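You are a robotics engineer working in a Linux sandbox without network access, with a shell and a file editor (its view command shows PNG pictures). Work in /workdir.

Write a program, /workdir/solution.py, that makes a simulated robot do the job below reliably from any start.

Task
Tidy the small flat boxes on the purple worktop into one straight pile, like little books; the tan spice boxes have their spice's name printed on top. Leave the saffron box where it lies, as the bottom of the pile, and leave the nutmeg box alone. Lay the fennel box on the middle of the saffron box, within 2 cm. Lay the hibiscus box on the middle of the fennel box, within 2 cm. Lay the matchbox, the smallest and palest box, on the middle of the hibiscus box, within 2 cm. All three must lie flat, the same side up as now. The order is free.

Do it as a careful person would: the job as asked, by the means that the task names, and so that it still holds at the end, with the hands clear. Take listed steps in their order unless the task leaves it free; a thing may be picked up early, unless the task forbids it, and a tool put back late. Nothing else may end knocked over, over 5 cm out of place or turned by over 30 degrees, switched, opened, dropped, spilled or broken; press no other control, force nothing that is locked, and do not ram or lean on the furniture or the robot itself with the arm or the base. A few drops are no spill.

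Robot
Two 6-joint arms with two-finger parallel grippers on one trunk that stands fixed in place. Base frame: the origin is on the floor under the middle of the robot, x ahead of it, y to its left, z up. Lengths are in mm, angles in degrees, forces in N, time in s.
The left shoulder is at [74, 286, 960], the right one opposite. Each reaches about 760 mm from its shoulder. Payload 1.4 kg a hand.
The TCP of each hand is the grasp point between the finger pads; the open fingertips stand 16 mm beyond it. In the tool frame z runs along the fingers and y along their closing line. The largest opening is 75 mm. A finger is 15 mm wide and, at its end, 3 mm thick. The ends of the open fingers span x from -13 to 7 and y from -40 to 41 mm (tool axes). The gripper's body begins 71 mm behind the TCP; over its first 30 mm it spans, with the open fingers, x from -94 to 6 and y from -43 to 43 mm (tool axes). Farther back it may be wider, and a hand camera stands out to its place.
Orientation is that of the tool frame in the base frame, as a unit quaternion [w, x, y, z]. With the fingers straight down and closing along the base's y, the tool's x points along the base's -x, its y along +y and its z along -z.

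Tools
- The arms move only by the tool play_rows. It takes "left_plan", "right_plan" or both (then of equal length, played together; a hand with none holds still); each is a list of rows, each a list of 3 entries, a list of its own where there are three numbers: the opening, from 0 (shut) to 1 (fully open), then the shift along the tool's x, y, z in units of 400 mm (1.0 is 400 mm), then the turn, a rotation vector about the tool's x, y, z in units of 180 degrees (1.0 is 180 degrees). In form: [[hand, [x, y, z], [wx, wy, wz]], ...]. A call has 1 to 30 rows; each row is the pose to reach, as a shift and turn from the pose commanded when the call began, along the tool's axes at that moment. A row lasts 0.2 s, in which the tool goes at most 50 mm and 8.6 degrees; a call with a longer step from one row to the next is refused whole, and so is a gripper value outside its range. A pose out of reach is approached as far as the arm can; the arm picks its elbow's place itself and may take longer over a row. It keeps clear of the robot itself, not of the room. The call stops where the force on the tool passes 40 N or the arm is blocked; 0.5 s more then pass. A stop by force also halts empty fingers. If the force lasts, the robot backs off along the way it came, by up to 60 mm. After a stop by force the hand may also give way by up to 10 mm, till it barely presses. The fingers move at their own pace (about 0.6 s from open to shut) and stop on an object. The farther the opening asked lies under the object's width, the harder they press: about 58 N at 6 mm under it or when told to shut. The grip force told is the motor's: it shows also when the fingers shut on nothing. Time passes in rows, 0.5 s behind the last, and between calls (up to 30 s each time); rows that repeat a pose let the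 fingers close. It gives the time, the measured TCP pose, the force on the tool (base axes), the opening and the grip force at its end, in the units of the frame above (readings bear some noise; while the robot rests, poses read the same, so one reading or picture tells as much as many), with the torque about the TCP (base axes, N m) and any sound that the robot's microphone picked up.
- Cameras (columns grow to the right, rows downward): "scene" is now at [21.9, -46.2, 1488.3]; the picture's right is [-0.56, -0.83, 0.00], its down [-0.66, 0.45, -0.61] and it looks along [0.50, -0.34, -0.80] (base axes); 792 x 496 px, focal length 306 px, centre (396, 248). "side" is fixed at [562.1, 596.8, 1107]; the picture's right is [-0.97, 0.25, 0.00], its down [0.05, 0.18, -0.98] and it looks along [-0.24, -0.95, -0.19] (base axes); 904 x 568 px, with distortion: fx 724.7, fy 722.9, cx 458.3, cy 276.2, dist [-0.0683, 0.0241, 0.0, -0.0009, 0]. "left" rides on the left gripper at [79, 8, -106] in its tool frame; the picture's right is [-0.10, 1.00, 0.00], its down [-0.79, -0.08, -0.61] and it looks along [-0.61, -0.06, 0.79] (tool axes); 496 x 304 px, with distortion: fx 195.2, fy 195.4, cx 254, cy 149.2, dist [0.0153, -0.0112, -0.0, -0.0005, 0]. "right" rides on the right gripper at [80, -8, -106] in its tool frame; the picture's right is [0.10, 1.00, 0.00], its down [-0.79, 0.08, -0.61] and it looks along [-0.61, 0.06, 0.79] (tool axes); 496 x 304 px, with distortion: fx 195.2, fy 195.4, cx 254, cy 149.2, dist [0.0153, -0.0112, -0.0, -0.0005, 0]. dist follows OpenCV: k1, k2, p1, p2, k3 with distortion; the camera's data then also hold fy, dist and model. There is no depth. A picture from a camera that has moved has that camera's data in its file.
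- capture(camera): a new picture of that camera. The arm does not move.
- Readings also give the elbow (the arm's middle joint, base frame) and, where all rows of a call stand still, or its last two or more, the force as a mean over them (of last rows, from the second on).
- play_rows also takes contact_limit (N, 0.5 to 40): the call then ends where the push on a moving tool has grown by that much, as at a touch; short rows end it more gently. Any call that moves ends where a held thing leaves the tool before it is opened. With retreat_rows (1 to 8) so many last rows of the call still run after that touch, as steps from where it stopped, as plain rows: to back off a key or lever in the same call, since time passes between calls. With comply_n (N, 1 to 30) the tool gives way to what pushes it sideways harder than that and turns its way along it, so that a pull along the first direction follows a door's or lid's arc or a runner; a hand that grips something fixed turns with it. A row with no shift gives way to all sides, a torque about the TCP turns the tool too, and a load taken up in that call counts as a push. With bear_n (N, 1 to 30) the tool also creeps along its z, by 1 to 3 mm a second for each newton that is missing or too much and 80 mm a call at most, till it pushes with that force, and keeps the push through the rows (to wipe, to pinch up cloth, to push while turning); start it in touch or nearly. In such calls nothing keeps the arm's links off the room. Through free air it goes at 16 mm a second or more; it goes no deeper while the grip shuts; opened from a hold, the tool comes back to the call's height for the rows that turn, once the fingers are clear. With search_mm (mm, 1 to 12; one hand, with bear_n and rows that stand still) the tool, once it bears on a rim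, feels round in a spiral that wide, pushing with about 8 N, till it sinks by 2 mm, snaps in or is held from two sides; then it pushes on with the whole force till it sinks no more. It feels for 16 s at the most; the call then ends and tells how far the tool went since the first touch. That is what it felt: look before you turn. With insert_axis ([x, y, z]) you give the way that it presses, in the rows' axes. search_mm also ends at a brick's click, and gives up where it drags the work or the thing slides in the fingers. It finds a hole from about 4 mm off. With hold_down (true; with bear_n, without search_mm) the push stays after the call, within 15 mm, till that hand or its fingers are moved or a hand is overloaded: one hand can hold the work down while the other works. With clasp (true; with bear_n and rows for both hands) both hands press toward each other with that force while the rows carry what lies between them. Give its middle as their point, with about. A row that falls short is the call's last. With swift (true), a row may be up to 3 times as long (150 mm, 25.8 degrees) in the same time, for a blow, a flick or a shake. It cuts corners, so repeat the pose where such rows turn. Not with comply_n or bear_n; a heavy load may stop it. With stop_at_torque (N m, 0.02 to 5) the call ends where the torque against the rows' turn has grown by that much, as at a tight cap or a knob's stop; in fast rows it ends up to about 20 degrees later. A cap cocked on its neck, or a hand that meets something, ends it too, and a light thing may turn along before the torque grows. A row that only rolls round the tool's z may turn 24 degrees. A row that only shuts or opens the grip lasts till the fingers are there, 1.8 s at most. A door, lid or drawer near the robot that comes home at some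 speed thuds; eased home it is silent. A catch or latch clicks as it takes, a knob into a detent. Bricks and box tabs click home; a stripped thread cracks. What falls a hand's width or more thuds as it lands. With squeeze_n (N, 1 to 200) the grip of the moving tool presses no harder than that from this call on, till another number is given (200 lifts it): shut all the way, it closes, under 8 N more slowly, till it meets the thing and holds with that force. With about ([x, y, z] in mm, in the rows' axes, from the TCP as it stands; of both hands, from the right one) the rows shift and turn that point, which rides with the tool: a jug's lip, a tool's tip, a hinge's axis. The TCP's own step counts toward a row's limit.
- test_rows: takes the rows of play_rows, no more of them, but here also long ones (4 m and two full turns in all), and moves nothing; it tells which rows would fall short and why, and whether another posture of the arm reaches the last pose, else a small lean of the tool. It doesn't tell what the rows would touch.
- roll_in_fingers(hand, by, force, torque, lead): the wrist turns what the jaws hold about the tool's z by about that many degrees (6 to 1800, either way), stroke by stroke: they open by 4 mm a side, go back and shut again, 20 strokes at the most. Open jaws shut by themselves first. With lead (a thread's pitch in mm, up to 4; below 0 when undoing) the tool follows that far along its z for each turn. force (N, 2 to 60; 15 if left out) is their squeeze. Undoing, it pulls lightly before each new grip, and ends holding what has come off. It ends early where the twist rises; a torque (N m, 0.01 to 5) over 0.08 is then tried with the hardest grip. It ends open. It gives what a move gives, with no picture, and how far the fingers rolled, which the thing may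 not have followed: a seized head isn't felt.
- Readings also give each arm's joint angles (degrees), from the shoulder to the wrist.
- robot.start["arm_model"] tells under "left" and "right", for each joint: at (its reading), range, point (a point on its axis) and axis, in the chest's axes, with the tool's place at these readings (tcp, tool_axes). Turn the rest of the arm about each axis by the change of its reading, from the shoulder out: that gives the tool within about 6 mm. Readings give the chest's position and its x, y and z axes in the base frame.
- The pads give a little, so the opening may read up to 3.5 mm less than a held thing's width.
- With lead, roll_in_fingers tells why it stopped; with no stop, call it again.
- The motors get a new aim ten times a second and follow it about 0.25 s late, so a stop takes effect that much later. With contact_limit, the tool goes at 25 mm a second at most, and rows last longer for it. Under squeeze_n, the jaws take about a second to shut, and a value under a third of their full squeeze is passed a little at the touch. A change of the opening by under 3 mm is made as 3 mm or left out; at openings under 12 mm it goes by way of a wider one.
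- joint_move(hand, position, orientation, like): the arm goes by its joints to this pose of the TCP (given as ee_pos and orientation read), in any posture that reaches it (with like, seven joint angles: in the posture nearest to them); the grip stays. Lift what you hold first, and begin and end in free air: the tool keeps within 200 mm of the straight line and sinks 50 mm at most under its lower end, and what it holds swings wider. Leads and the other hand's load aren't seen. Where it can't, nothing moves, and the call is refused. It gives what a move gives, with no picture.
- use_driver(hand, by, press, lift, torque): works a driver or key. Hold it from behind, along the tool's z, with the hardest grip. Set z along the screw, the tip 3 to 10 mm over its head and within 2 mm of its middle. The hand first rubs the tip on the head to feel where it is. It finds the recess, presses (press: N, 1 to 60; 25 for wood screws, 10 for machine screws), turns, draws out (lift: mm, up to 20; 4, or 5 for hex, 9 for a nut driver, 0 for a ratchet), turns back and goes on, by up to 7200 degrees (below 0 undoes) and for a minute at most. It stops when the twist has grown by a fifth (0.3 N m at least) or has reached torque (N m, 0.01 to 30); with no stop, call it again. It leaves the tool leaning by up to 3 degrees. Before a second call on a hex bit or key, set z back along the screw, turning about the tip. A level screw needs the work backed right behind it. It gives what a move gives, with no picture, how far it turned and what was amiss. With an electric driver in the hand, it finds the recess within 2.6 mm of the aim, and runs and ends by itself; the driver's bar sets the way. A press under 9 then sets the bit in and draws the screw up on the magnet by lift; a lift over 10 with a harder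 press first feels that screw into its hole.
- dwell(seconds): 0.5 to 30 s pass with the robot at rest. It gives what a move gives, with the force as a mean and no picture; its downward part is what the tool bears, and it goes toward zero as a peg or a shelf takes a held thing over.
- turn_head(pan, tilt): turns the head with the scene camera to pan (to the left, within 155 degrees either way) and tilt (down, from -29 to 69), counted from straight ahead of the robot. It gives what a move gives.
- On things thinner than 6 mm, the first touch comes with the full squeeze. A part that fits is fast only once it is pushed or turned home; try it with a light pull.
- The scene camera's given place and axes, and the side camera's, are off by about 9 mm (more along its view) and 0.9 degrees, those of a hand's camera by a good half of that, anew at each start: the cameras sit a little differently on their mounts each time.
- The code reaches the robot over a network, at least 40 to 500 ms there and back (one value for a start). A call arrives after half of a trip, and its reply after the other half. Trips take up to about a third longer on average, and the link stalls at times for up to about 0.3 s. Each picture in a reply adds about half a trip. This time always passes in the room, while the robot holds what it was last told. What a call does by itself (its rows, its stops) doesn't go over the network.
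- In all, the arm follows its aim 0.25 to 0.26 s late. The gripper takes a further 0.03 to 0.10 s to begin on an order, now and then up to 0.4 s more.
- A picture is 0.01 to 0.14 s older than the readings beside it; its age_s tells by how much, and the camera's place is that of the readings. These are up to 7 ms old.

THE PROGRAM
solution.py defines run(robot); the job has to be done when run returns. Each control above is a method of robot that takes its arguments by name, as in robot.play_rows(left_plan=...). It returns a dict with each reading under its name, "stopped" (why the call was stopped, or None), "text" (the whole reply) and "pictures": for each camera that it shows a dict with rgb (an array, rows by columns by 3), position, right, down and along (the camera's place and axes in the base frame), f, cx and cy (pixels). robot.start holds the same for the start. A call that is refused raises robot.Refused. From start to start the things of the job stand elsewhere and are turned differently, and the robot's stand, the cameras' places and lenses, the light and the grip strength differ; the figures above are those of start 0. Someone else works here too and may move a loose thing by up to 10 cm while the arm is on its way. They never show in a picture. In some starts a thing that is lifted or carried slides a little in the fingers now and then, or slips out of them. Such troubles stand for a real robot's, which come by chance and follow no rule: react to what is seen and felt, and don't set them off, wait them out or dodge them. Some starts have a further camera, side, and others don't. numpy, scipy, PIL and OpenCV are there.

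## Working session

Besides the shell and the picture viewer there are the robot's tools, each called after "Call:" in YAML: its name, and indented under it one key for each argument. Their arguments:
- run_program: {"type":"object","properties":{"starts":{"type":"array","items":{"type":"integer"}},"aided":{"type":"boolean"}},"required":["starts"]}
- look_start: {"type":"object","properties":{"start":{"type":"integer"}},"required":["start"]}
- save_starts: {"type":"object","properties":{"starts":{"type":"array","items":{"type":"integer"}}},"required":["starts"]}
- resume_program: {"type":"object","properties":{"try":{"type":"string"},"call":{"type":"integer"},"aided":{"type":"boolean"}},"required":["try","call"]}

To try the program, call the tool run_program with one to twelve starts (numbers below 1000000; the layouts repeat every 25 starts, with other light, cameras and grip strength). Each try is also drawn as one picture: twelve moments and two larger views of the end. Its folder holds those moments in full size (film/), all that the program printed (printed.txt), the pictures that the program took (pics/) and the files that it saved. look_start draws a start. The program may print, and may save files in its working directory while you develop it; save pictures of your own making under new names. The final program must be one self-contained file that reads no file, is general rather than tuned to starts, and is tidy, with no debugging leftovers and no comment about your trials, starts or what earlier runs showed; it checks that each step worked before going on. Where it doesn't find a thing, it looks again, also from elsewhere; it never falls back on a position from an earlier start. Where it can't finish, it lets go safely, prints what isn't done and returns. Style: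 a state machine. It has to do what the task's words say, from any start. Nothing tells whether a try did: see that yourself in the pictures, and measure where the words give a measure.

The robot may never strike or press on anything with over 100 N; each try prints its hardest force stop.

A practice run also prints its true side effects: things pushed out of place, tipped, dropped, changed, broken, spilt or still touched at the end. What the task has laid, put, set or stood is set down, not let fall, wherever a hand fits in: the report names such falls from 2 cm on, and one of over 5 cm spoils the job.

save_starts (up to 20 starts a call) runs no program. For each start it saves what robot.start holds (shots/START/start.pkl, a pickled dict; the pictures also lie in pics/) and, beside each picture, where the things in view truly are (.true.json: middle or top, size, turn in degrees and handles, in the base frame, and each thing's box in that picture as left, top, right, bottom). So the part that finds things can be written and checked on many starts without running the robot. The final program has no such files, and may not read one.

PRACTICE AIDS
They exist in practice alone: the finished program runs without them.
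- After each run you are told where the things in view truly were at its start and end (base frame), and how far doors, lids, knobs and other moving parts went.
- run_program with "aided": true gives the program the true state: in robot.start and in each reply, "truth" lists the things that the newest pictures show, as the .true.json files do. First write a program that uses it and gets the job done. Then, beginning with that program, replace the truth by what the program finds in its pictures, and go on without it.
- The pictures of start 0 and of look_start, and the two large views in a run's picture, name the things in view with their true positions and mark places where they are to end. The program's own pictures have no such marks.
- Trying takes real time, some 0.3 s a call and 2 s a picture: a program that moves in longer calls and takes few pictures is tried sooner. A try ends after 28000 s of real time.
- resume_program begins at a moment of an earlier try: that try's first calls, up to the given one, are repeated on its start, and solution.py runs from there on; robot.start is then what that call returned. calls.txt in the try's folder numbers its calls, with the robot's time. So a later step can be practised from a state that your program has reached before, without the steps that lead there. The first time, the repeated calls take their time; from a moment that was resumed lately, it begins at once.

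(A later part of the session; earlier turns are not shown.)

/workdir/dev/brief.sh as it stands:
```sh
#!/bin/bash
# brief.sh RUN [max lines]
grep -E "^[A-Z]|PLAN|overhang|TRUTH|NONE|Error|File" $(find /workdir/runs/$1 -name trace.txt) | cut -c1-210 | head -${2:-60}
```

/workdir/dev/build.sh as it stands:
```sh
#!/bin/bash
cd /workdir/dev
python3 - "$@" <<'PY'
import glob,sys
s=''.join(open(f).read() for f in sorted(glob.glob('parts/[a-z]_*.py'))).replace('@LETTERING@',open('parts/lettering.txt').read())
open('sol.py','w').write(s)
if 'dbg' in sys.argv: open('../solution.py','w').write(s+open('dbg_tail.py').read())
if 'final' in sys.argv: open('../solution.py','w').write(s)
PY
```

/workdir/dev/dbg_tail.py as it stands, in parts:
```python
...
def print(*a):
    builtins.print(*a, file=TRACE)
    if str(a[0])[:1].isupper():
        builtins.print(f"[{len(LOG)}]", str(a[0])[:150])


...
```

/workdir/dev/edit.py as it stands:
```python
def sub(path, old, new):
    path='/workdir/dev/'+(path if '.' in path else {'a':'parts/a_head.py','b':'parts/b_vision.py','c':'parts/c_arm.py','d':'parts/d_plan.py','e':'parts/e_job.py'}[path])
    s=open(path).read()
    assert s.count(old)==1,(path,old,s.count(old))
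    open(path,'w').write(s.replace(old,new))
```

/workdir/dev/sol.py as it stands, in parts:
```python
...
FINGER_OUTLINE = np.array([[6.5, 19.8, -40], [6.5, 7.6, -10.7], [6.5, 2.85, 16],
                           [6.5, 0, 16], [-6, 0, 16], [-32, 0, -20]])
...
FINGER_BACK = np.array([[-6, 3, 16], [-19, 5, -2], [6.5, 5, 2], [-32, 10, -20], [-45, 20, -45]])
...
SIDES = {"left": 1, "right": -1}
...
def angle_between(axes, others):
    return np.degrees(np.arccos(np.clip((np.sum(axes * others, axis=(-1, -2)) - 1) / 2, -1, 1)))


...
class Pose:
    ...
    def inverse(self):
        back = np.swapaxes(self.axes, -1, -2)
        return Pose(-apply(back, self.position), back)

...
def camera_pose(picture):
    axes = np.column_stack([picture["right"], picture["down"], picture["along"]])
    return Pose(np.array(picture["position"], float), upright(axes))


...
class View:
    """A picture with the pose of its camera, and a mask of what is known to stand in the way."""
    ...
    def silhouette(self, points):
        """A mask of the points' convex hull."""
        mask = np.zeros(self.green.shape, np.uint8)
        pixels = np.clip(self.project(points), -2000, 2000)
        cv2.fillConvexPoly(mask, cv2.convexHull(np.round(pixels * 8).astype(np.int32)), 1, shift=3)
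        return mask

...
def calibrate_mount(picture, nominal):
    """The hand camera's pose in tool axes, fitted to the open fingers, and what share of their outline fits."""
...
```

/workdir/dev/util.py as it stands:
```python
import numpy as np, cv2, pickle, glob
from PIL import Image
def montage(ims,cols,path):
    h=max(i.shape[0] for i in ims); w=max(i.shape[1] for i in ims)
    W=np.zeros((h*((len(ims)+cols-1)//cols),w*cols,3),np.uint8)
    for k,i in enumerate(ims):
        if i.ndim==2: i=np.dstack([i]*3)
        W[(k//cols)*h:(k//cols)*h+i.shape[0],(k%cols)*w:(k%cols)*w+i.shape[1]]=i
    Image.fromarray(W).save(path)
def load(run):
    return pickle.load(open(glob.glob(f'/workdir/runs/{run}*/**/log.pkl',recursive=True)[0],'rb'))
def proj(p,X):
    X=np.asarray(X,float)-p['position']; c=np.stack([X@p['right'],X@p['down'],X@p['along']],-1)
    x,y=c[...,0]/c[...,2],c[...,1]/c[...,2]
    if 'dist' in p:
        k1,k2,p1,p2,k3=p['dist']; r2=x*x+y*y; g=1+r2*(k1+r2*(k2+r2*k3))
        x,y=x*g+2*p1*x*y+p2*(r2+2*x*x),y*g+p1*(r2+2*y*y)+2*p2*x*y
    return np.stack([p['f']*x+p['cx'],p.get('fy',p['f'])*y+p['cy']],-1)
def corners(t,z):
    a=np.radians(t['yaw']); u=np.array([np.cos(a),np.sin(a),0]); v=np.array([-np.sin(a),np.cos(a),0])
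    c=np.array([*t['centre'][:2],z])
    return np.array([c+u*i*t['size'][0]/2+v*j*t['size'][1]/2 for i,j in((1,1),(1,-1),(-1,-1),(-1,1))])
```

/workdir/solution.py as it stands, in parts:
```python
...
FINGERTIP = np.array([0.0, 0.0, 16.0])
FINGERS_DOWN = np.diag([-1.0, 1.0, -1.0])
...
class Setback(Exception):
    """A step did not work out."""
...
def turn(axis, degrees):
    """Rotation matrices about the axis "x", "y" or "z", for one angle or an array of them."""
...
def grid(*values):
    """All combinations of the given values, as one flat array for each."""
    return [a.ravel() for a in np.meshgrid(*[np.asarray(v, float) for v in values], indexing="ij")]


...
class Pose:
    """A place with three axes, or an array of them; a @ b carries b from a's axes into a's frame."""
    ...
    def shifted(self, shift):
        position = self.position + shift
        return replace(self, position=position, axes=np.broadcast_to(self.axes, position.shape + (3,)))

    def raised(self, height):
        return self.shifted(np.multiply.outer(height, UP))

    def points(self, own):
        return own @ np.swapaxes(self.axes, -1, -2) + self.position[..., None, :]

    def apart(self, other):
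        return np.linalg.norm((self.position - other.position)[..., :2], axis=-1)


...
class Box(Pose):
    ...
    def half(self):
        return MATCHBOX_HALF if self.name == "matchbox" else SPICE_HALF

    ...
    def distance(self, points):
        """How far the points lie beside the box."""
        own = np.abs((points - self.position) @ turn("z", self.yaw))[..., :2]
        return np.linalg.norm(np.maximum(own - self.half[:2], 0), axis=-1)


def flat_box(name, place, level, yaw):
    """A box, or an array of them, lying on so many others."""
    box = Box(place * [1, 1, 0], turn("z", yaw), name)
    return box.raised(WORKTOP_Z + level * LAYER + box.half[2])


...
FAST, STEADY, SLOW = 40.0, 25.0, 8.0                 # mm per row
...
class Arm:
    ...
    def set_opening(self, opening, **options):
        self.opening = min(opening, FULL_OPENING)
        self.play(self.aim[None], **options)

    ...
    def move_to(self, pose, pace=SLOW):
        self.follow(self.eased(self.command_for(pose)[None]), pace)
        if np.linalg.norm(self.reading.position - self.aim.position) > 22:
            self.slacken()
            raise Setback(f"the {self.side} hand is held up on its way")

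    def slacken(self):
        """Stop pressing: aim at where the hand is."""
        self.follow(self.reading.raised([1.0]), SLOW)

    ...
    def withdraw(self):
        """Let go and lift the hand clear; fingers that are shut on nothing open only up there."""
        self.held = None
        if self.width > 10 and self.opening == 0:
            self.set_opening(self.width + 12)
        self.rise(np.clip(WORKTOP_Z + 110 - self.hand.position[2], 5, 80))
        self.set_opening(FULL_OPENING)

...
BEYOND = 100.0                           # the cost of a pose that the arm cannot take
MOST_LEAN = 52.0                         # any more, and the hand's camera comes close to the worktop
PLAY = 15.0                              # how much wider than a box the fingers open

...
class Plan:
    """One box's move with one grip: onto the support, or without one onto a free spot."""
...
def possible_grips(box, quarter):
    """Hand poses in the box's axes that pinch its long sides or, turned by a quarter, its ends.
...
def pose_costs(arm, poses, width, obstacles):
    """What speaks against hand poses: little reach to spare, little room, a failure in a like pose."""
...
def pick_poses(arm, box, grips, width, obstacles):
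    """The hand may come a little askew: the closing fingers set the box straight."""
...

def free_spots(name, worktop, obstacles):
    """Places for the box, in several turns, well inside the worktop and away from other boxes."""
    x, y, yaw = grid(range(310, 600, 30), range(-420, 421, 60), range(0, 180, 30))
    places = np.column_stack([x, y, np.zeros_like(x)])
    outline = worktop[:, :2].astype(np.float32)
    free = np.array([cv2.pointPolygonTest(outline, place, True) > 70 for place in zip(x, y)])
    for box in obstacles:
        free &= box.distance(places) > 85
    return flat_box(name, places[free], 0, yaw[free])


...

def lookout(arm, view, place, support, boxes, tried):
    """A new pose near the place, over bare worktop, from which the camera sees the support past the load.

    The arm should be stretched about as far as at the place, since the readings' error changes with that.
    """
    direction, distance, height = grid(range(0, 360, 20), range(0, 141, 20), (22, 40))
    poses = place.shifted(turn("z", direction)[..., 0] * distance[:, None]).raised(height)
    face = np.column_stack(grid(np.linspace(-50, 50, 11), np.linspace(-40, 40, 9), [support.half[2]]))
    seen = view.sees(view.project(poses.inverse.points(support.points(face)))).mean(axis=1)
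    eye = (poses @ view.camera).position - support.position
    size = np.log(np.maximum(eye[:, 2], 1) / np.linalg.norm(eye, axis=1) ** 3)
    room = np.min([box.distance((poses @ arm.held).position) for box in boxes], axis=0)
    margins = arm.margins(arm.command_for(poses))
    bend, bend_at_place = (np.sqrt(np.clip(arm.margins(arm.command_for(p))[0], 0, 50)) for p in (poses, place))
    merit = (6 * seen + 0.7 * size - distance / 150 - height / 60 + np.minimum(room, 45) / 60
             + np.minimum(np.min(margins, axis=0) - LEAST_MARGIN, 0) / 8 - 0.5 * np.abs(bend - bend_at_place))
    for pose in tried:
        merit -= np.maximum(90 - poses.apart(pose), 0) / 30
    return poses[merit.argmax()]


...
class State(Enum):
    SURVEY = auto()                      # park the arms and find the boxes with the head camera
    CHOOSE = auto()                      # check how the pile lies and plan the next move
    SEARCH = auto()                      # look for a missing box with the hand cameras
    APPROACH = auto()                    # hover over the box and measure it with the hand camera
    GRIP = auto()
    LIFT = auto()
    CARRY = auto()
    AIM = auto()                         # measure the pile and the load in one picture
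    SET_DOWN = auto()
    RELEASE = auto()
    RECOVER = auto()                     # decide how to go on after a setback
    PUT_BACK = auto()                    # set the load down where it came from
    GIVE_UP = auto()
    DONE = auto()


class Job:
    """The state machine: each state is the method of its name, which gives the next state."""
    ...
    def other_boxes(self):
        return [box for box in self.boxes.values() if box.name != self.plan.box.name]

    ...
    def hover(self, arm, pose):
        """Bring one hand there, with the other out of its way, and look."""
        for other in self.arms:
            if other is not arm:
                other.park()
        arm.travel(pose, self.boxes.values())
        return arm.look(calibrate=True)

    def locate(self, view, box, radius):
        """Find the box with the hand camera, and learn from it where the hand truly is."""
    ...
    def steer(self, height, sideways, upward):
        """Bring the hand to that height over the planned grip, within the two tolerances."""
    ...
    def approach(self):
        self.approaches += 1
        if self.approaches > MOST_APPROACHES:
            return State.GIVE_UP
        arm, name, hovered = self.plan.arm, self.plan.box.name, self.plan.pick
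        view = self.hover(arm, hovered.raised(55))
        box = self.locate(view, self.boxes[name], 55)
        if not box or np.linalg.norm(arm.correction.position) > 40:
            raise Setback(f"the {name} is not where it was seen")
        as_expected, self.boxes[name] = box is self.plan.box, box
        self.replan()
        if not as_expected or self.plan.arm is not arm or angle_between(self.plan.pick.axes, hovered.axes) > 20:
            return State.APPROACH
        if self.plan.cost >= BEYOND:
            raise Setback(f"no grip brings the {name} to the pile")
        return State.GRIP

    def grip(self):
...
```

View /tmp/a.png

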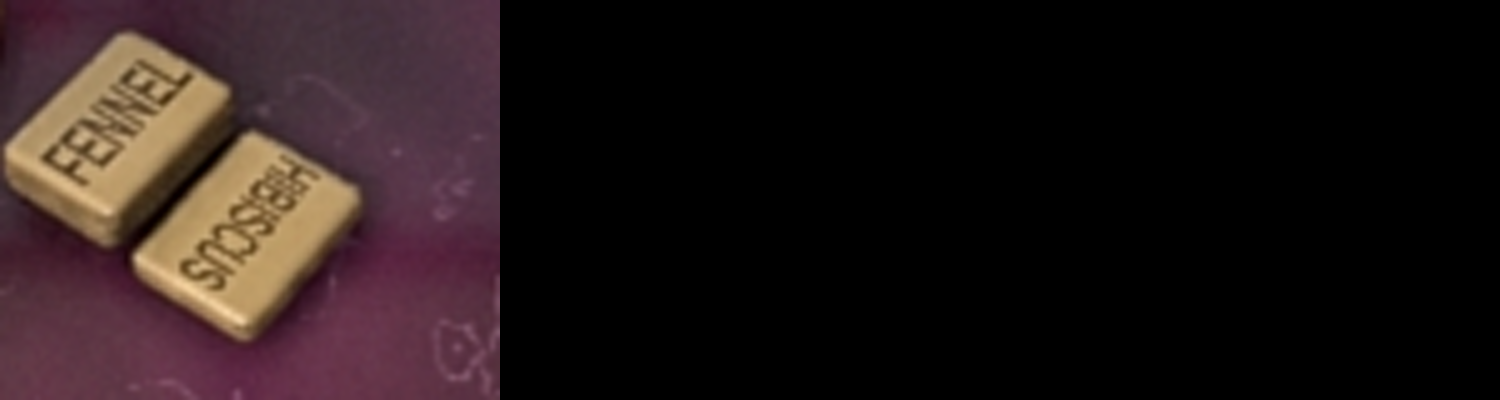

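```bash
cd /workdir/dev; python3 - <<'E'
from edit import sub
sub('d','''def free_spots(name, worktop, obstacles):
    """Places for the box, in several turns, well inside the worktop and away from other boxes."""
    x, y, yaw = grid(range(310, 600, 30), range(-420, 421, 60), range(0, 180, 30))
    places = np.column_stack([x, y, np.zeros_like(x)])
    outline = worktop[:, :2].astype(np.float32)
    free = np.array([cv2.pointPolygonTest(outline, place, True) > 70 for place in zip(x, y)])
''','''def well_inside(worktop, place):
    return cv2.pointPolygonTest(worktop[:, :2].astype(np.float32), tuple(place[:2]), True) > 70


def free_spots(name, worktop, obstacles):
    """Places for the box, in several turns, well inside the worktop and away from other boxes."""
    x, y, yaw = grid(range(310, 600, 30), range(-420, 421, 60), range(0, 180, 30))
    places = np.column_stack([x, y, np.zeros_like(x)])
    free = np.array([well_inside(worktop, place) for place in places])
''')
sub('d','''def lookout(''','''def plan_push(arms, box, obstacles, worktop):
    """The best way to push the box lengthwise, with both fingertips, to where it can be gripped."""
    lean, flip = grid(range(-30, 41, 10), (0, 180))
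    axes = turn("z", flip) @ turn("y", -lean) @ FINGERS_DOWN
    pushers = Pose([-box.half[0] - RUN_UP - 7, 0, 0] - axes @ FINGERTIP, axes)
    front = np.column_stack(grid((0, 0.5, 1), (-0.8, 0, 0.8), [0])) * box.half
    grips, width, grip_costs = possible_grips(box, 0)
    plans = []
    for yaw, length in itertools.product((box.yaw, box.yaw + 180), (40, 55, 70)):
        start = flat_box(box.name, box.position, 0, yaw)
        goal = start.shifted(length * start.axes[:, 0])
        if well_inside(worktop, goal.position) and all(b.distance(goal.points(front)).all() for b in obstacles):
            onward = min((pick_poses(arm, goal, grips, width, obstacles)[1] + grip_costs).min() for arm in arms)
            poses = (start @ pushers).shifted(np.linspace(0, RUN_UP + length, 5)[:, None, None] * start.axes[:, 0])
            for arm in arms:
                costs = pose_costs(arm, poses, PUSH_WIDTH, obstacles).max(axis=0) + (lean / 22) ** 2 + onward
                plans.append(Plan(arm, box, PUSH_WIDTH, poses[0, costs.argmin()], goal, None, costs.min()))
    if all(plan.cost >= BEYOND for plan in plans):
        raise Setback(f"no grip or push brings the {box.name} nearer to the pile")
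    return min(plans, key=lambda plan: plan.cost)


def lookout(''')
sub('d','''PLAY = 15.0 ''','''PUSH_WIDTH, RUN_UP = 7.0, 16.0           # a push has the fingers as for a box so wide, and starts so far off
PLAY = 15.0 ''')
sub('e','''        if self.plan.cost >= BEYOND:
            raise Setback(f"no grip brings the {name} to the pile")
        return State.GRIP
''','''        return State.GRIP if self.plan.cost < BEYOND else State.PUSH

    def push(self):
        self.plan = plan = plan_push(self.arms, self.plan.box, self.other_boxes(), self.overview.worktop)
        arm, box = plan.arm, plan.box
        if self.locate(self.hover(arm, plan.pick.raised(55)), box, 55) is not box:
            raise Setback(f"the {box.name} is no longer where it was")
        arm.set_opening(plan.width + PLAY)
        way = (RUN_UP + plan.goal.apart(box)) * plan.goal.axes[:, 0]
        for share, height in ((0, 20), (0, 3), (0, 0), (0.3, 0), (0.65, 0), (1, 0), (0.9, 10)):
            arm.move_to(plan.pick.shifted(share * way).raised(height))
        arm.withdraw()
        return State.SURVEY
''')
sub('e','''    GRIP = auto()
''','''    PUSH = auto()                        # push a box clear that lies too close to another for a grip
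    GRIP = auto()
''')
E
cat > preset.py <<'E'

_ji = Job.__init__
def jinit(self, robot):
    _ji(self, robot)
    for k, (n, x, y, yaw) in enumerate(PRESET):
        self.boxes[n] = flat_box(n, np.array([x, y, 0.]), k, yaw)
        if k: self.lies_on[n] = PRESET[k - 1][0]
Job.__init__ = jinit
E
./build.sh dbg; cat preset.py >> ../solution.py; echo 'PRESET=[("saffron box",522,122,-36),("fennel box",519,120,-35)]' >> ../solution.py
```

```text
(no output)
```

Call:
resume_program:
  try: "018_start77"
  call: 81
  aided: true

```text
start 77: the program ran to its end; ended at 279 s after 98 calls; force stops 0; side effects: none; picture: runs/020_start77/film.png
truly, at the start (base frame, mm): fennel box middle [359.0, 89.0, 833.0], turned -90.0 degrees; saffron box middle [537.0, 122.0, 833.0], turned -35.0 degrees; hibiscus box middle [424.0, 402.0, 833.0], turned -90.0 degrees; matchbox middle [439.0, 260.0, 832.0], turned 158.0 degrees; nutmeg box middle [590.0, 222.0, 833.0], turned -90.0 degrees; heater adapter cord middle [588.0, -509.0, 1296.0]
truly, at the end (base frame, mm): fennel box middle [537.0, 119.0, 849.0], turned -35.0 degrees; saffron box middle [539.0, 122.0, 833.0], turned -36.0 degrees; hibiscus box middle [531.0, 113.0, 865.0], turned 146.0 degrees; matchbox middle [526.0, 109.0, 880.0], turned 145.0 degrees; nutmeg box middle [590.0, 222.0, 833.0], turned -90.0 degrees
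truly, parts that move: middle corner cupboard door turns from 0 (shut) to 100 (open) degrees: 0 at the start, 0 to 0 on the way, 0 at the end; cooker gas valve turns from 0 (shut) to 90 (open) degrees: 0 at the start, 0 to 0 on the way, 0 at the end; left corner cupboard door turns from 0 (shut) to 100 (open) degrees: 0 at the start, 0 to 0 on the way, 0 at the end; oven knob turns from 0 (shut) to 210 (open) degrees: 0 at the start, 0 to 0 on the way, 0 at the end
[4] The fennel box lies 7 mm from the middle of the saffron box.
[22] The fennel box lies 7 mm from the middle of the saffron box.
[39] The fennel box lies 7 mm from the middle of the saffron box.
[68] The hibiscus box lies 8 mm from the middle of the fennel box.
[98] The matchbox lies 7 mm from the middle of the hibiscus box.
[98] The pile is done.
calls 98 clock 278.8 setbacks 0 detours 0
```

```bash
cd /workdir/dev; ./brief.sh 020_start77 30 | cut -c1-190; grep -A16 "== push" ../runs/020_start77/trace.txt | cut -c1-170 | head -44
```

```text
  overhang 2.1 offset [-5.1 -4.6] true [-3. -2.] support moved [2.5 2.3]
The fennel box lies 7 mm from the middle of the saffron box.
  PLAN hibiscus box left cost 119.0 w 60.0 pick [476.4  68.8 845.6] [-34.6  15.    0. ] in box [ 4.1  0.  12.6] [180.  15.   0.] -> fennel box [519.4 119.7 865. ] -35
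  PLAN hibiscus box left cost 116.6 w 60.0 pick [476.4  68.8 845.6] [-34.6  15.    0. ] in box [ 4.1  0.  12.6] [180.  15.   0.] -> fennel box [519.4 119.7 865. ] -35
  overhang 2.1 offset [-5.1 -4.6] true [-3. -2.] support moved [ 0. -0.]
The fennel box lies 7 mm from the middle of the saffron box.
  PLAN hibiscus box left cost 119.2 w 60.0 pick [476.4  68.7 845.6] [-34.6  15.    0. ] in box [ 4.1  0.  12.6] [180.  15.   0.] -> fennel box [519.4 119.7 865. ] -35
  PLAN hibiscus box left cost 116.6 w 60.0 pick [476.4  68.7 845.6] [-34.6  15.    0. ] in box [ 4.1  0.  12.6] [180.  15.   0.] -> fennel box [519.4 119.7 865. ] -35
      TRUTH hibiscus box [494.0, 66.0, 833.0] -> [483.0, 72.0, 833.0] yaw 146.0 tilt 0
      TRUTH hibiscus box [483.0, 72.0, 833.0] -> [449.0, 93.0, 833.0] yaw 146.0 tilt 0
      TRUTH hibiscus box [449.0, 93.0, 833.0] -> [429.0, 109.0, 833.0] yaw 146.0 tilt 0
  overhang 2.1 offset [-5.1 -4.6] true [-3. -2.] support moved [-0. -0.]
The fennel box lies 7 mm from the middle of the saffron box.
  PLAN hibiscus box left cost 2.8 w 60.0 pick [411.5 111.8 845.6] [-34.3  15.    0. ] in box [ 4.1  0.  12.6] [180.  15.   0.] -> fennel box [519.4 119.6 865. ] -35
  PLAN hibiscus box left cost 0.5 w 60.0 pick [411.5 111.8 845.6] [-34.3  15.    0. ] in box [ 4.1  0.  12.6] [180.  15.   0.] -> fennel box [519.4 119.6 865. ] -35
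      TRUTH hibiscus box [529.0, 114.0, 867.0] -> [530.0, 113.0, 865.0] yaw 146.0 tilt 0
  overhang 2.8 offset [-5.  -6.5] true [-6. -7.] support moved [0.5 0.3]
The hibiscus box lies 8 mm from the middle of the fennel box.
  PLAN matchbox left cost 2.3 w 36.0 pick [420.7 259.8 845.6] [-21.5  15.    0. ] in box [ 4.1  0.  13.6] [180.  15.   0.] -> hibiscus box [514.9 113.4 880. ] 145
  PLAN matchbox left cost 0.6 w 36.0 pick [420.7 259.8 845.6] [-21.5  15.    0. ] in box [ 4.1  0.  13.6] [180.  15.   0.] -> hibiscus box [514.9 113.4 880. ] 145
      TRUTH matchbox [526.0, 109.0, 883.0] -> [526.0, 109.0, 880.0] yaw 145.0 tilt 0
  overhang 3.9 offset [-5.  -4.4] true [-5. -4.] support moved [-0.2 -0.2]
The matchbox lies 7 mm from the middle of the hibiscus box.
The pile is done.
== push t=134.8
      7 t138 l n 5 hand [529.   34.4 903.2] [-35.   20.4   0.4] lag [2.4 0.  8.1] [-0.6 -1.1  0.2] m [  7.2 225.2] w 74.7 F [-3.3, 2.6, -0.5] 
      find hibi pic 7 score 0.99 rim 1.00 in tool [53.9 -2.3 32.9] vs expected [-17.2   0.   18.6] yaw -0.0 tilt 3.2
      corr [-24.4  20.9 -25.3] [ 4.9  6.7 -0.7] hand [515.3  43.8 880.1] [-35.   16.8   0.5] mount [1.8 0.  1.2]
      9 t142 l n 1 hand [515.6  42.7 876.3] [-34.8  16.1   0.2] lag [0.9 0.  2.1] [-0.2 -0.1  0.4] m [  8.8 227.7] w 21.6 F [4.9, -3.1, 1.1] 
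     10 t143 l n 4 hand [527.2  34.5 865.7] [-34.9  19.4   0.3] lag [ 0.9  0.8 -0.2] [0.4 0.2 0.2] m [  9.6 227.9] w 21.6 F [7.0, -4.9, 1.6] 
     11 t144 l n 3 hand [525.7  35.5 844.3] [-34.5  18.9  -0. ] lag [-0.5  2.6 -6.9] [1.  1.1 0.3] m [ 16.1 228.7] w 21.6 F [8.8, -5.2, -0.2] 
     12 t145 l n 1 hand [527.1  33.3 851.3] [-34.5  20.7   0. ] lag [-0.6  2.3 -3.6] [0.7 0.5 0.4] m [ 22.6 229.2] w 21.6 F [-2.2, 2.6, -1.2] 
     13 t147 l n 6 hand [505.3  46.2 847.8] [-34.6  20.   -0.3] lag [-1.2  0.1 -3.8] [0.4 0.7 0.3] m [ 24.1 228.6] w 21.6 F [10.7, -6.1, 0.3] 
     14 t149 l n 7 hand [482.2  63.9 848.8] [-34.2  20.   -0.2] lag [-0.2 -1.4 -3. ] [0.2 0.8 0.7] m [ 46.5 227.5] w 21.6 F [5.7, -3.4, 0.0] 
     15 t151 l n 7 hand [456.4  82.5 849.3] [-34.5  20.2   0. ] lag [-0.1 -1.5 -1.7] [0.1 0.6 0.8] m [ 75.5 226. ] w 21.6 F [3.6, -2.7, -0.3] 
     16 t152 l n 3 hand [463.3  78.6 864.7] [-34.7  21.4   0.2] lag [-0.3 -0.5  4.9] [-0.6 -0.6  0.8] m [ 91.9 225.9] w 21.6 F [-8.5, 4.1, -0.6] 
     17 t154 l n 7 hand [463.9  79.4 924.7] [-34.9  20.    0.1] lag [ 0.3  0.3 -5.3] [0.3 0.6 0.5] m [ 61.2 225.9] w 21.6 F [-0.9, 0.7, -2.3] 
     18 t155 l n 3 hand [463.7  78.8 935.6] [-34.9  21.2   0.1] lag [ 0.7  0.5 -4.7] [0.4 0.8 0.3] m [ 61.5 226. ] w 21.6 F [3.3, -1.3, -0.4] 
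     19 t156 l n 1 hand [463.4  79.4 937. ] [-34.9  21.4   0.3] lag [ 0.4  1.1 -3.3] [0.4 0.5 0.4] m [ 62.3 226.6] w 75.0 F [-0.8, 1.2, -1.3] 
== survey t=156.2
     20 t161 l n19 hand [ 247.7  439.6 1002.7] [29.7  0.  -0.6] lag [-1.9  0.7 -0.6] [ 0.   0.2 -0. ] m [ 10.8 226.6] w 75.0 F [-0.5, -2.4, -2.0] 
--
== push t=170.3
     25 t174 l n 4 hand [526.2  37.  895. ] [-34.5  29.    0.4] lag [1.3 2.3 1. ] [0.4 0.4 0.5] m [ 37.1 228.1] w 75.0 F [3.6, -2.2, 0.6] 
      find hibi pic 25 score 0.99 rim 0.93 in tool [75.7 -4.2 24.2] vs expected [0.6 1.7 3.9] yaw -0.2 tilt 0.4
      corr [-11.6  13.8 -12.3] [ 3.7  3.9 -0.5] hand [526.8  38.4 890.8] [-34.3  28.8   0.9] mount [1.8 0.  1.2]
     27 t177 l n 1 hand [526.5  37.1 887.9] [-34.3  28.7   0.5] lag [-0.   1.5 -2. ] [0.2 0.6 0.6] m [ 52.7 228.5] w 21.9 F [3.9, -2.3, -0.3] 
     28 t178 l n 5 hand [525.6  36.1 864.7] [-34.6  29.9   0.1] lag [ 0.5  2.4 -4.1] [0.4 0.6 0.6] m [ 53.9 228.5] w 21.9 F [5.0, -2.9, 0.1] 
     29 t180 l n 3 hand [526.2  34.5 856.2] [-34.6  30.6   0.2] lag [1.6 1.7 2.2] [ 0.3 -0.   0.6] m [ 66.4 228.7] w 21.9 F [3.1, -1.5, -0.3] 
     30 t180 l n 2 hand [526.6  34.3 853.8] [-34.6  30.8  -0.1] lag [3.1 0.8 9.1] [-0.2 -0.6  0.6] m [ 70.7 228.9] w 21.9 F [-5.0, 3.0, 1.5] 
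      TRUTH hibiscus box [494.0, 66.0, 833.0] -> [483.0, 72.0, 833.0] yaw 146.0 tilt 0
     31 t182 l n 6 hand [507.6  44.9 843.8] [-34.6  30.8  -0.1] lag [ 6.8 -4.1  6.1] [-0.7 -1.3  0.6] m [ 73.  228.4] w 21.9 F [5.0, -2.6, 1.3] 
      TRUTH hibiscus box [483.0, 72.0, 833.0] -> [449.0, 93.0, 833.0] yaw 146.0 tilt 0
     32 t184 l n 8 hand [474.7  67.7 843.6] [-34.5  29.3  -0.3] lag [ 2.4 -3.4  2.8] [-0.6 -0.6  0.7] m [ 97.4 227.2] w 21.9 F [4.1, -3.7, -0.2] 
      TRUTH hibiscus box [449.0, 93.0, 833.0] -> [429.0, 109.0, 833.0] yaw 146.0 tilt 0
     33 t186 l n 6 hand [453.3  84.4 844.2] [-34.6  29.   -0.3] lag [ 1.4 -3.   0.2] [-0.2  0.4  0.6] m [127.9 225.9] w 21.9 F [3.5, -2.9, -0.6] 
     34 t188 l n 4 hand [458.3  81.9 853.8] [-34.8  29.7   0. ] lag [-1.7 -0.2 -2.9] [-0.   0.7  0.4] m [143.4 225.9] w 21.9 F [-1.2, -0.1, -0.7] 
     35 t190 l n 8 hand [458.8  82.4 932.1] [-34.8  29.4   0. ] lag [-1.2  0.3 -4.6] [0.1 0.9 0.4] m [108.5 226.1] w 21.9 F [1.1, -1.6, -2.0] 
     36 t191 l n 1 hand [459.1  82.  934.7] [-34.8  29.8   0.2] lag [-0.9 -0.1 -2. ] [0.  0.5 0.4] m [108.5 226.1] w 75.0 F [3.8, -1.1, 0.7] 
```

View /workdir/runs/020_start77/film.png

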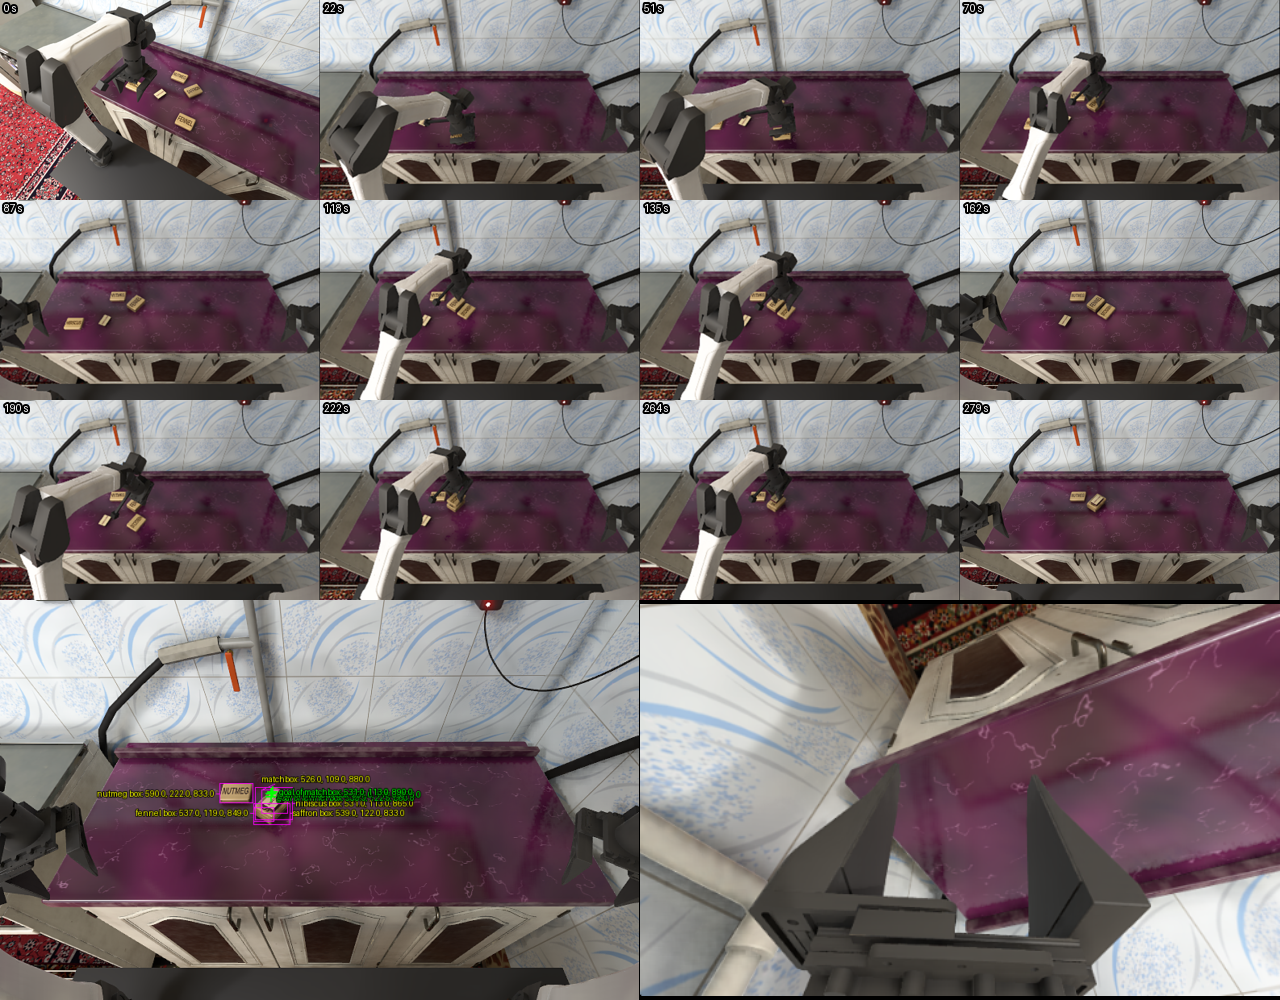

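```bash
cd /workdir/dev; python3 - <<'E'
from edit import sub
sub('d','''    """The best way to push the box lengthwise, with both fingertips, to where it can be gripped."""
    lean, flip = grid(range(-30, 41, 10), (0, 180))
    axes = turn("z", flip) @ turn("y", -lean) @ FINGERS_DOWN
''','''    """The best way to push the box lengthwise, toward the hand's camera, to where it can be gripped."""
    lean = np.arange(-30, 41, 10)
    axes = turn("z", 180) @ turn("y", -lean) @ FINGERS_DOWN
''')
sub('e','''        arm.set_opening(plan.width + PLAY)
        way = (RUN_UP + plan.goal.apart(box)) * plan.goal.axes[:, 0]
        for share, height in ((0, 20), (0, 3), (0, 0), (0.3, 0), (0.65, 0), (1, 0), (0.9, 10)):
''','''        self.lower_fingers()
        way = (RUN_UP + plan.goal.apart(box)) * plan.goal.axes[:, 0]
        for share, height in ((0.3, 0), (0.65, 0), (1, 0), (0.9, 10)):
''')
sub('e','''        arm.set_opening(self.plan.width + PLAY)
        arm.move_to(self.plan.pick.raised(35), 2 * SLOW)
        self.steer(height=2 * box.half[2] + 4, sideways=2.0, upward=4.0)
        self.steer(height=0.0, sideways=5.0, upward=1.8)
        arm.slacken() ''','''        self.lower_fingers()
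        arm.slacken() ''')
sub('e','''    def gripping(self):''','''    def lower_fingers(self):
        plan = self.plan
        plan.arm.set_opening(plan.width + PLAY)
        plan.arm.move_to(plan.pick.raised(35), 2 * SLOW)
        self.steer(height=2 * plan.box.half[2] + 4, sideways=2.0, upward=4.0)
        self.steer(height=0.0, sideways=5.0, upward=1.8)

    def gripping(self):''')
E
./build.sh dbg; cat preset.py >> ../solution.py; echo 'PRESET=[("saffron box",522,122,-36),("fennel box",519,120,-35)]' >> ../solution.py
```

```text
(no output)
```

Call:
resume_program:
  try: "018_start77"
  call: 81
  aided: true

```text
start 77: the program ran to its end; ended at 246 s after 86 calls; force stops 0; side effects: none; picture: runs/021_start77/film.png
truly, at the start (base frame, mm): fennel box middle [359.0, 89.0, 833.0], turned -90.0 degrees; saffron box middle [537.0, 122.0, 833.0], turned -35.0 degrees; hibiscus box middle [424.0, 402.0, 833.0], turned -90.0 degrees; matchbox middle [439.0, 260.0, 832.0], turned 158.0 degrees; nutmeg box middle [590.0, 222.0, 833.0], turned -90.0 degrees; heater adapter cord middle [588.0, -509.0, 1296.0]
truly, at the end (base frame, mm): fennel box middle [536.0, 120.0, 849.0], turned -35.0 degrees; saffron box middle [538.0, 122.0, 833.0], turned -36.0 degrees; hibiscus box middle [531.0, 113.0, 865.0], turned 146.0 degrees; matchbox middle [526.0, 107.0, 880.0], turned 146.0 degrees; nutmeg box middle [590.0, 222.0, 833.0], turned -90.0 degrees
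truly, parts that move: oven knob turns from 0 (shut) to 210 (open) degrees: 0 at the start, 0 to 0 on the way, 0 at the end; cooker gas valve turns from 0 (shut) to 90 (open) degrees: 0 at the start, 0 to 0 on the way, 0 at the end
[4] The fennel box lies 7 mm from the middle of the saffron box.
[26] The fennel box lies 7 mm from the middle of the saffron box.
[58] The hibiscus box lies 8 mm from the middle of the fennel box.
[86] The matchbox lies 8 mm from the middle of the hibiscus box.
[86] The pile is done.
calls 86 clock 245.7 setbacks 0 detours 0
```

```bash
cd /workdir/dev; grep -A22 "== aim" ../runs/021_start77/trace.txt | cut -c1-175 | head -50
```

```text
== aim t=183.9
      find hibi pic 39 score 0.95 rim 0.89 in tool [-3.9 -0.1 14.7] vs expected [-0.1  0.1 -0.1] yaw 0.0 tilt 0.2
      find fenn pic 39 score 0.98 rim 0.55 in tool [19.1 95.8 58.2] vs expected [ 1.5 -2.8  2.1] yaw 0.5 tilt 0.3
      corr [-10.9  16.4  -7.4] [ 2.7  4.  -1.3] hand [465.6  40.4 910.3] [-35.4  16.1  -0. ] mount [ 2.1 -0.1  1.2]
      corr [-10.9  16.4  -7.4] [ 2.7  4.  -1.3] hand [465.6  40.4 910.3] [-35.4  16.1  -0. ] mount [ 2.1 -0.1  1.2]
     41 t187 l n 7 hand [511.9 123.5 902.9] [-34.7  14.    0.6] lag [-1.2 -0.6  9.3] [-0.6 -1.   0.5] m [ 28.3 214. ] w 58.2 F [-3.9, 1.0, 0.5] 
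== set_down t=186.8
      find hibi pic 41 score 0.96 rim 0.79 in tool [-3.9 -0.1 14.7] vs expected [0.  0.1 0. ] yaw -0.1 tilt 0.2
     43 t189 l n 3 hand [513.9 123.  892.8] [-34.9  13.5   0.3] lag [-1.5 -1.   9.5] [-0.1 -0.7  0.6] m [ 29.2 213.3] w 58.2 F [-2.5, 0.9, 0.0] 
     44 t189 l n 1 hand [511.7 124.1 878.7] [-35.   12.7  -0.2] lag [-3.2 -0.8 -0.1] [0.4 0.4 0.5] m [ 34.4 213.1] w 58.2 F [-3.7, 1.2, -1.3] 
     45 t190 l n 2 hand [513.3 124.3 880.1] [-34.9  13.4  -0.2] lag [-3.4 -0.3 -6.3] [0.4 1.1 0.4] m [ 34.9 213.2] w 58.2 F [-0.7, 0.4, -1.4] 
     46 t191 l n 1 hand [515.3 123.8 879.2] [-34.9  13.7  -0.2] lag [-1.5 -0.6 -3.2] [0.2 0.9 0.4] m [ 36.6 213.3] w 58.2 F [11.5, -4.6, 0.6] 
     47 t192 l n 1 hand [515.1 123.6 877.5] [-34.9  14.1  -0.1] lag [-0.4 -0.8 -0.9] [0.1 0.5 0.4] m [ 39.2 213.4] w 58.2 F [7.8, -3.0, 3.4] 
     48 t193 l n 1 hand [514.9 123.6 876.7] [-34.9  14.5   0. ] lag [ 0.6 -1.   2.3] [-0.   0.1  0.4] m [ 41.7 213.5] w 58.2 F [6.1, -2.6, 2.1] 
     49 t194 l n 1 hand [515.  123.8 876.4] [-35.   14.9   0. ] lag [ 1.7 -1.   6. ] [-0.2 -0.2  0.4] m [ 44.  213.5] w 58.2 F [8.2, -3.4, 4.3] 
     50 t194 l n 1 hand [514.5 123.1 875.8] [-35.1  15.3   0.3] lag [ 2.3 -1.8  9.4] [-0.2 -0.7  0.3] m [ 46.3 213.6] w 58.2 F [8.6, -4.2, 5.7] 
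     51 t195 l n 1 hand [514.7 123.5 875.5] [-35.   15.6   0.3] lag [ 3.2 -1.9 13.1] [-0.4 -1.   0.4] m [ 48.4 213.5] w 58.2 F [7.4, -2.5, 6.1] 
     52 t196 l n 3 hand [514.1 123.3 877.4] [-34.6  15.7   0.2] lag [-0.6 -0.2  0.9] [-0.2  0.1  0.3] m [ 44.9 213.8] w 58.2 F [4.7, -1.8, 0.5] 
== release t=196.3
     53 t197 l n 1 hand [514.  123.1 877.3] [-34.7  15.6   0.3] lag [-0.7 -0.4  0.8] [-0.   0.   0.2] m [ 44.9 214.5] w 75.0 F [3.2, 0.0, 1.0] 
     54 t199 l n 5 hand [513.6 122.9 925.1] [-34.7  16.3   0.4] lag [-1.1 -0.6  3.6] [-0.4 -0.6  0.3] m [ 27.3 214.5] w 75.0 F [-9.1, 3.7, -3.1] 
     55 t200 l n 1 hand [513.6 122.8 926. ] [-34.8  16.3   0.4] lag [-1.1 -0.7  4.5] [-0.3 -0.6  0.2] m [ 27.3 214.5] w 75.0 F [-5.2, 1.8, -2.0] 
== survey t=199.6
--
== aim t=228.7
      find matc pic 71 score 0.90 rim 0.96 in tool [-4.  -0.3 14.5] vs expected [0.5 0.3 0.3] yaw -0.3 tilt 0.2
      find hibi pic 71 score 0.98 rim 0.76 in tool [11.9 62.4 61.7] vs expected [-6.2 14.4 -0.8] yaw 0.2 tilt 2.5
      corr [-12.5  15.1  -5.7] [ 2.9  4.3 -0.5] hand [475.2  61.3 924.8] [-34.   14.2   2.6] mount [1.7 1.  1.9]
      corr [-12.5  15.1  -5.7] [ 2.9  4.3 -0.5] hand [475.2  61.3 924.8] [-34.   14.2   2.6] mount [1.7 1.  1.9]
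     73 t231 l n 5 hand [507.7 117.5 915.5] [-33.3  13.7   0.7] lag [-0.5 -0.9  7. ] [ 0.  -0.8  0.8] m [ 27.3 215.8] w 35.1 F [-8.4, 1.9, -2.0] 
== set_down t=231.2
      find matc pic 73 score 0.92 rim 0.95 in tool [-3.7 -0.2 14.1] vs expected [0.5 0.2 0.3] yaw -0.1 tilt 0.2
     75 t232 l n 2 hand [509.6 117.  908.4] [-34.2  13.9  -0.3] lag [-0.7 -0.6  8.6] [-0.2 -0.6  0.5] m [ 28.2 214.4] w 35.1 F [2.5, -1.6, 1.6] 
     76 t233 l n 2 hand [509.2 116.5 901.1] [-34.2  13.6  -0.2] lag [-0.5 -1.3  7. ] [-0.2 -0.2  0.2] m [ 30.8 214.7] w 35.1 F [1.4, -1.0, 2.2] 
     77 t234 l n 2 hand [509.3 117.  892.2] [-34.3  13.4  -0.3] lag [-0.2 -1.4  6.5] [-0.1  0.1  0.1] m [ 34.2 214.9] w 35.1 F [7.6, -3.6, 4.0] 
     78 t235 l n 1 hand [509.5 116.4 891.5] [-34.2  14.   -0.1] lag [ 0.3 -2.2  9.8] [-0.3 -0.5  0.2] m [ 37.7 214.9] w 35.1 F [7.8, -4.0, 4.9] 
     79 t236 l n 1 hand [510.  116.5 891. ] [-34.2  14.6  -0.1] lag [ 1.2 -2.7 13.3] [-0.5 -1.   0.2] m [ 39.6 214.8] w 35.1 F [6.8, -3.1, 5.5] 
     80 t237 l n 3 hand [510.2 115.9 892.5] [-34.1  14.7  -0.2] lag [ 0.2 -0.6  0.5] [-0.2 -0.1  0.1] m [ 37.3 215. ] w 35.1 F [10.4, -4.0, 3.1] 
== release t=237.0
     81 t238 l n 1 hand [509.1 115.5 893.2] [-33.9  14.6  -0.2] lag [-0.9 -1.   1.2] [-0.2  0.1  0.3] m [ 37.3 215.6] w 51.3 F [-3.6, 1.6, -1.3] 
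     82 t240 l n 5 hand [510.1 115.8 944. ] [-34.   15.4  -0.1] lag [ 0.1 -0.7  7. ] [-0.5 -0.7  0.2] m [ 18.7 215.6] w 51.3 F [-9.1, 3.5, -4.3] 
     83 t240 l n 1 hand [510.6 116.1 944.8] [-33.9  15.4  -0.1] lag [ 0.6 -0.4  7.8] [-0.5 -0.7  0.3] m [ 18.7 215.6] w 75.0 F [0.9, -0.7, 1.8] 
== survey t=240.5
     84 t245 l n18 hand [249.6 439.8 991.8] [29.2 -0.3  0.7] lag [ 0.2 -0.6 -0.4] [ 0.  -0.1 -0.5] m [ 19.6 215.7] w 75.0 F [2.5, 1.8, 0.9] 
   saffron box [524.7 124.4 833. ] -36.0 False
   fennel box [519.6 119.8 849. ] -34.9 False
   hibiscus box [514.6 113.3 865. ] 146.0 False
```

```bash
cd /workdir/dev; f=$(find ../runs/013_start37 -name trace.txt -o -name printed.txt | head -2); echo $f; grep -hn "PLAN matchbox" $f | tail -3 | cut -c1-200; grep -h -B3 -A10 "pic 329" $f | cut -c1-180 | head -24; for r in ../runs/0*; do n=$(cat $r/trace.txt $r/printed.txt 2>/dev/null| grep -c "no longer in the grip"); [ $n -gt 0 ] && echo -n "$(basename $r):$n "; done; ls ../runs | wc -l
```

```text
../runs/013_start37/trace.txt ../runs/013_start37/printed.txt
496:  PLAN matchbox right cost 7.0 w 53.0 pick [ 621.9 -289.5  895.5] [-31.1  30.    0. ] in box [ 0.   8.  15.5] [-90.  30.   0.] -> SPOT [ 520. -240.  832.] 0
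542:  PLAN matchbox right cost 4.4 w 53.0 pick [ 519.3 -227.4  845.5] [-87.9  30.    0. ] in box [-0.   8.  13.5] [-90.  30.   0.] -> hibiscus box [ 627.6 -290.   880. ] -121
547:  PLAN matchbox right cost 3.4 w 53.0 pick [ 518.7 -224.7  845.5] [-84.9  30.    0. ] in box [-0.4 10.7 13.5] [-87.  30.   0.] -> hibiscus box [ 627.6 -290.   880. ] -121
== lift t=442.9
    328 t444 r n 3 hand [ 513.1 -225.3  860.9] [-84.   30.3  -1.4] lag [-2.7 -0.5 -9.3] [0.1 1.2 0.1] m [27.3 29.8] w 53.2 F [-1.1, 0.2, -3.6] 
    329 t445 r n 3 hand [ 520.3 -222.5  876. ] [-84.1  30.    0.9] lag [ 0.   1.1 -6.1] [0.2 0.4 0.1] m [26.1 29.4] w 53.2 F [10.1, 3.6, 0.2] 
      find matc pic 329 score 0.85 rim 1.00 in tool [-3.8 -0.3 15.7] vs expected [-1.1  0.2 -1. ] yaw 0.4 tilt 0.4
== carry t=445.3
    331 t448 r n14 hand [ 540.6 -247.7  914.9] [-72.3  30.2   0.8] lag [0. 0. 0.] [0. 0. 0.] m [11.2 29.4] w 17.6 F [6.2, 2.0, 1.8] stopped in row 6 (right hand): the held thing le
CARRY: the right arm was stopped: stopped in row 6 (right hand): the held thing left the tool; the commanded pose is now the measured one
== recover t=448.5
    332 t449 r n 1 hand [ 540.6 -247.9  914.9] [-72.5  30.1   0.7] lag [ 0.  -0.2  0. ] [ 0.   0.1 -0.1] m [29.9 64.7] w 0.0 F [5.9, 1.0, 1.7] 
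    333 t450 r n 2 hand [ 539.9 -247.6  935.3] [-72.4  30.2   1. ] lag [-0.7  0.1  0.3] [ 0.  -0.2 -0. ] m [20.1 64.7] w 0.0 F [-4.7, -1.6, -3.3] 
    334 t452 r n 1 hand [ 539.9 -248.   937.2] [-72.4  30.1   0.8] lag [-0.7 -0.3  2.2] [ 0.  -0.  -0.1] m [20.1 64.7] w 75.1 F [-6.9, -1.5, -2.8] 
== survey t=451.6
    335 t455 r n15 hand [ 253.3 -440.4  997.6] [-30.5   0.   -0.4] lag [ 2.6 -0.7 -0.2] [-0.3  0.2 -0.5] m [18.9 66.6] w 75.1 F [5.1, -2.6, 2.8] 
   fennel box [ 624.7 -289.4  849. ] -118.3 False
88
```

```bash
cd /workdir/dev; python3 - <<'E'
from edit import sub
sub('d','+ 0.5 * quarter','+ 2 * quarter')
E
./build.sh; cat > cal_ev.py <<'E'
import pickle
from util import *
from sol import *
np.set_printoptions(precision=2,suppress=True,linewidth=200)
S=pickle.load(open('col.pkl','rb'))
R=[]
import glob,os
for n in S:
    f=f'../shots/{n}/start.pkl'
    st=pickle.load(open(f,'rb')) if os.path.exists(f) else load([os.path.basename(d) for d in sorted(glob.glob(f'../runs/*_start{n}')) if glob.glob(d+'/**/log.pkl',recursive=True)][0])[0]
    for side in SIDES:
        if side not in st['pictures']: continue
        p=st['pictures'][side]; w,x,y,z=st[side+'_orientation']
        rd=Pose(np.array(st[side+'_ee_pos'],float),Rotation.from_quat([x,y,z,w]).as_matrix())
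        nom=rd.inverse@camera_pose(p); m,fit=calibrate_mount(p,nom)
        v=View(p,m); mask=v.silhouette(np.vstack([FINGER_OUTLINE[:3],FINGER_BACK])+[0,37.5,0])>0
        c=np.median(p['rgb'][mask],0)
        R.append([n,SIDES[side],fit,np.linalg.norm(m.position-nom.position),angle_between(m.axes,nom.axes),*c])
R=np.array(R); print(R[np.argsort(R[:,2])][:10]); print(np.percentile(R,[0,5,50,95,100],axis=0))
E
python3 cal_ev.py; cat bench_run.py | head -40
```

```text
[[150.    -1.     0.66   7.37   0.62  53.    51.    52.  ]
 [155.    -1.     0.71  14.51   0.44  51.    49.    48.  ]
 [125.    -1.     0.73  12.65   0.84  53.    54.    55.  ]
 [ 50.    -1.     0.74   2.95   0.36  59.    56.    57.  ]
 [100.    -1.     0.76   2.77   0.39  59.    63.    64.  ]
 [ 37.    -1.     0.9    8.56   0.37  52.    47.    45.  ]
 [ 62.    -1.     0.9    4.     0.7   55.    53.    54.  ]
 [ 32.     1.     0.9    3.51   0.43  60.    56.    58.  ]
 [ 32.    -1.     0.9    4.18   0.63  44.    43.    48.  ]
 [ 80.    -1.     0.9    2.62   0.93  61.    59.    57.  ]]
[[  0.    -1.     0.66   1.58   0.03  38.    35.    35.  ]
 [  3.55  -1.     0.9    2.07   0.21  46.    42.55  43.55]
 [ 78.5    0.     0.99   6.03   0.55  62.    57.    59.  ]
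 [175.45   1.     1.    12.5    0.96  95.45  87.    86.45]
 [179.     1.     1.    16.82   1.35 127.   119.   124.  ]]
from bench import *
from multiprocessing import Pool
import zlib, sol
cv2.setNumThreads(1)
def work(a):
    key,rep=a
    c=cases[key]; v=view(c); ref=refbox(key)
    rng=np.random.default_rng(zlib.crc32(repr(a).encode()))
    if c['held']: d=np.array([rng.uniform(-14,14),rng.uniform(-3,3),rng.uniform(-8,8)]); r=[rng.normal(0,1.5),rng.normal(0,4),rng.normal(0,4)]; rad=25
    elif c['state']=='grip': d=rng.uniform(-5,5,3); r=rng.normal(0,1.5,3); rad=15
    else: d=np.array([*rng.uniform(-28,28,2),rng.uniform(-16,16)]); r=[*rng.normal(0,3,2),rng.normal(0,5)]; rad=55
    near=ref@Box(d,rotation(r),key[2])
    t=time.time(); b=sol.find_box(v,near,rad); t=time.time()-t
    if b is None: return key,None,t,d,c['state']
    e=ref.inverse@b
    return key,(np.linalg.norm(e.position),e.tilt,b.score,b.rim),t,d,c['state']
if __name__=='__main__':
    keys=[k for k in cases if cases[k]['ref'][2]>0.5]
    step=int(sys.argv[1]) if len(sys.argv)>1 else 1
    with Pool(2) as p: R=p.map(work,[(k,r) for k in keys[::step] for r in range(1)],4)
    bad=[r for r in R if r[1] is None or r[1][0]>3.5 or r[1][1]>3]
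    print(len(R),'none',sum(r[1] is None for r in R),'wrong',sum(r[1] is not None for r in bad),'time %.2f'%np.mean([r[2] for r in R]))
    for key,res,t,d,state in bad[:int(sys.argv[2]) if len(sys.argv)>2 else 20]: print(key,state,d,res and np.round(res,2).tolist(),'ref %.2f %.2f'%cases[key]['ref'][2:])
```

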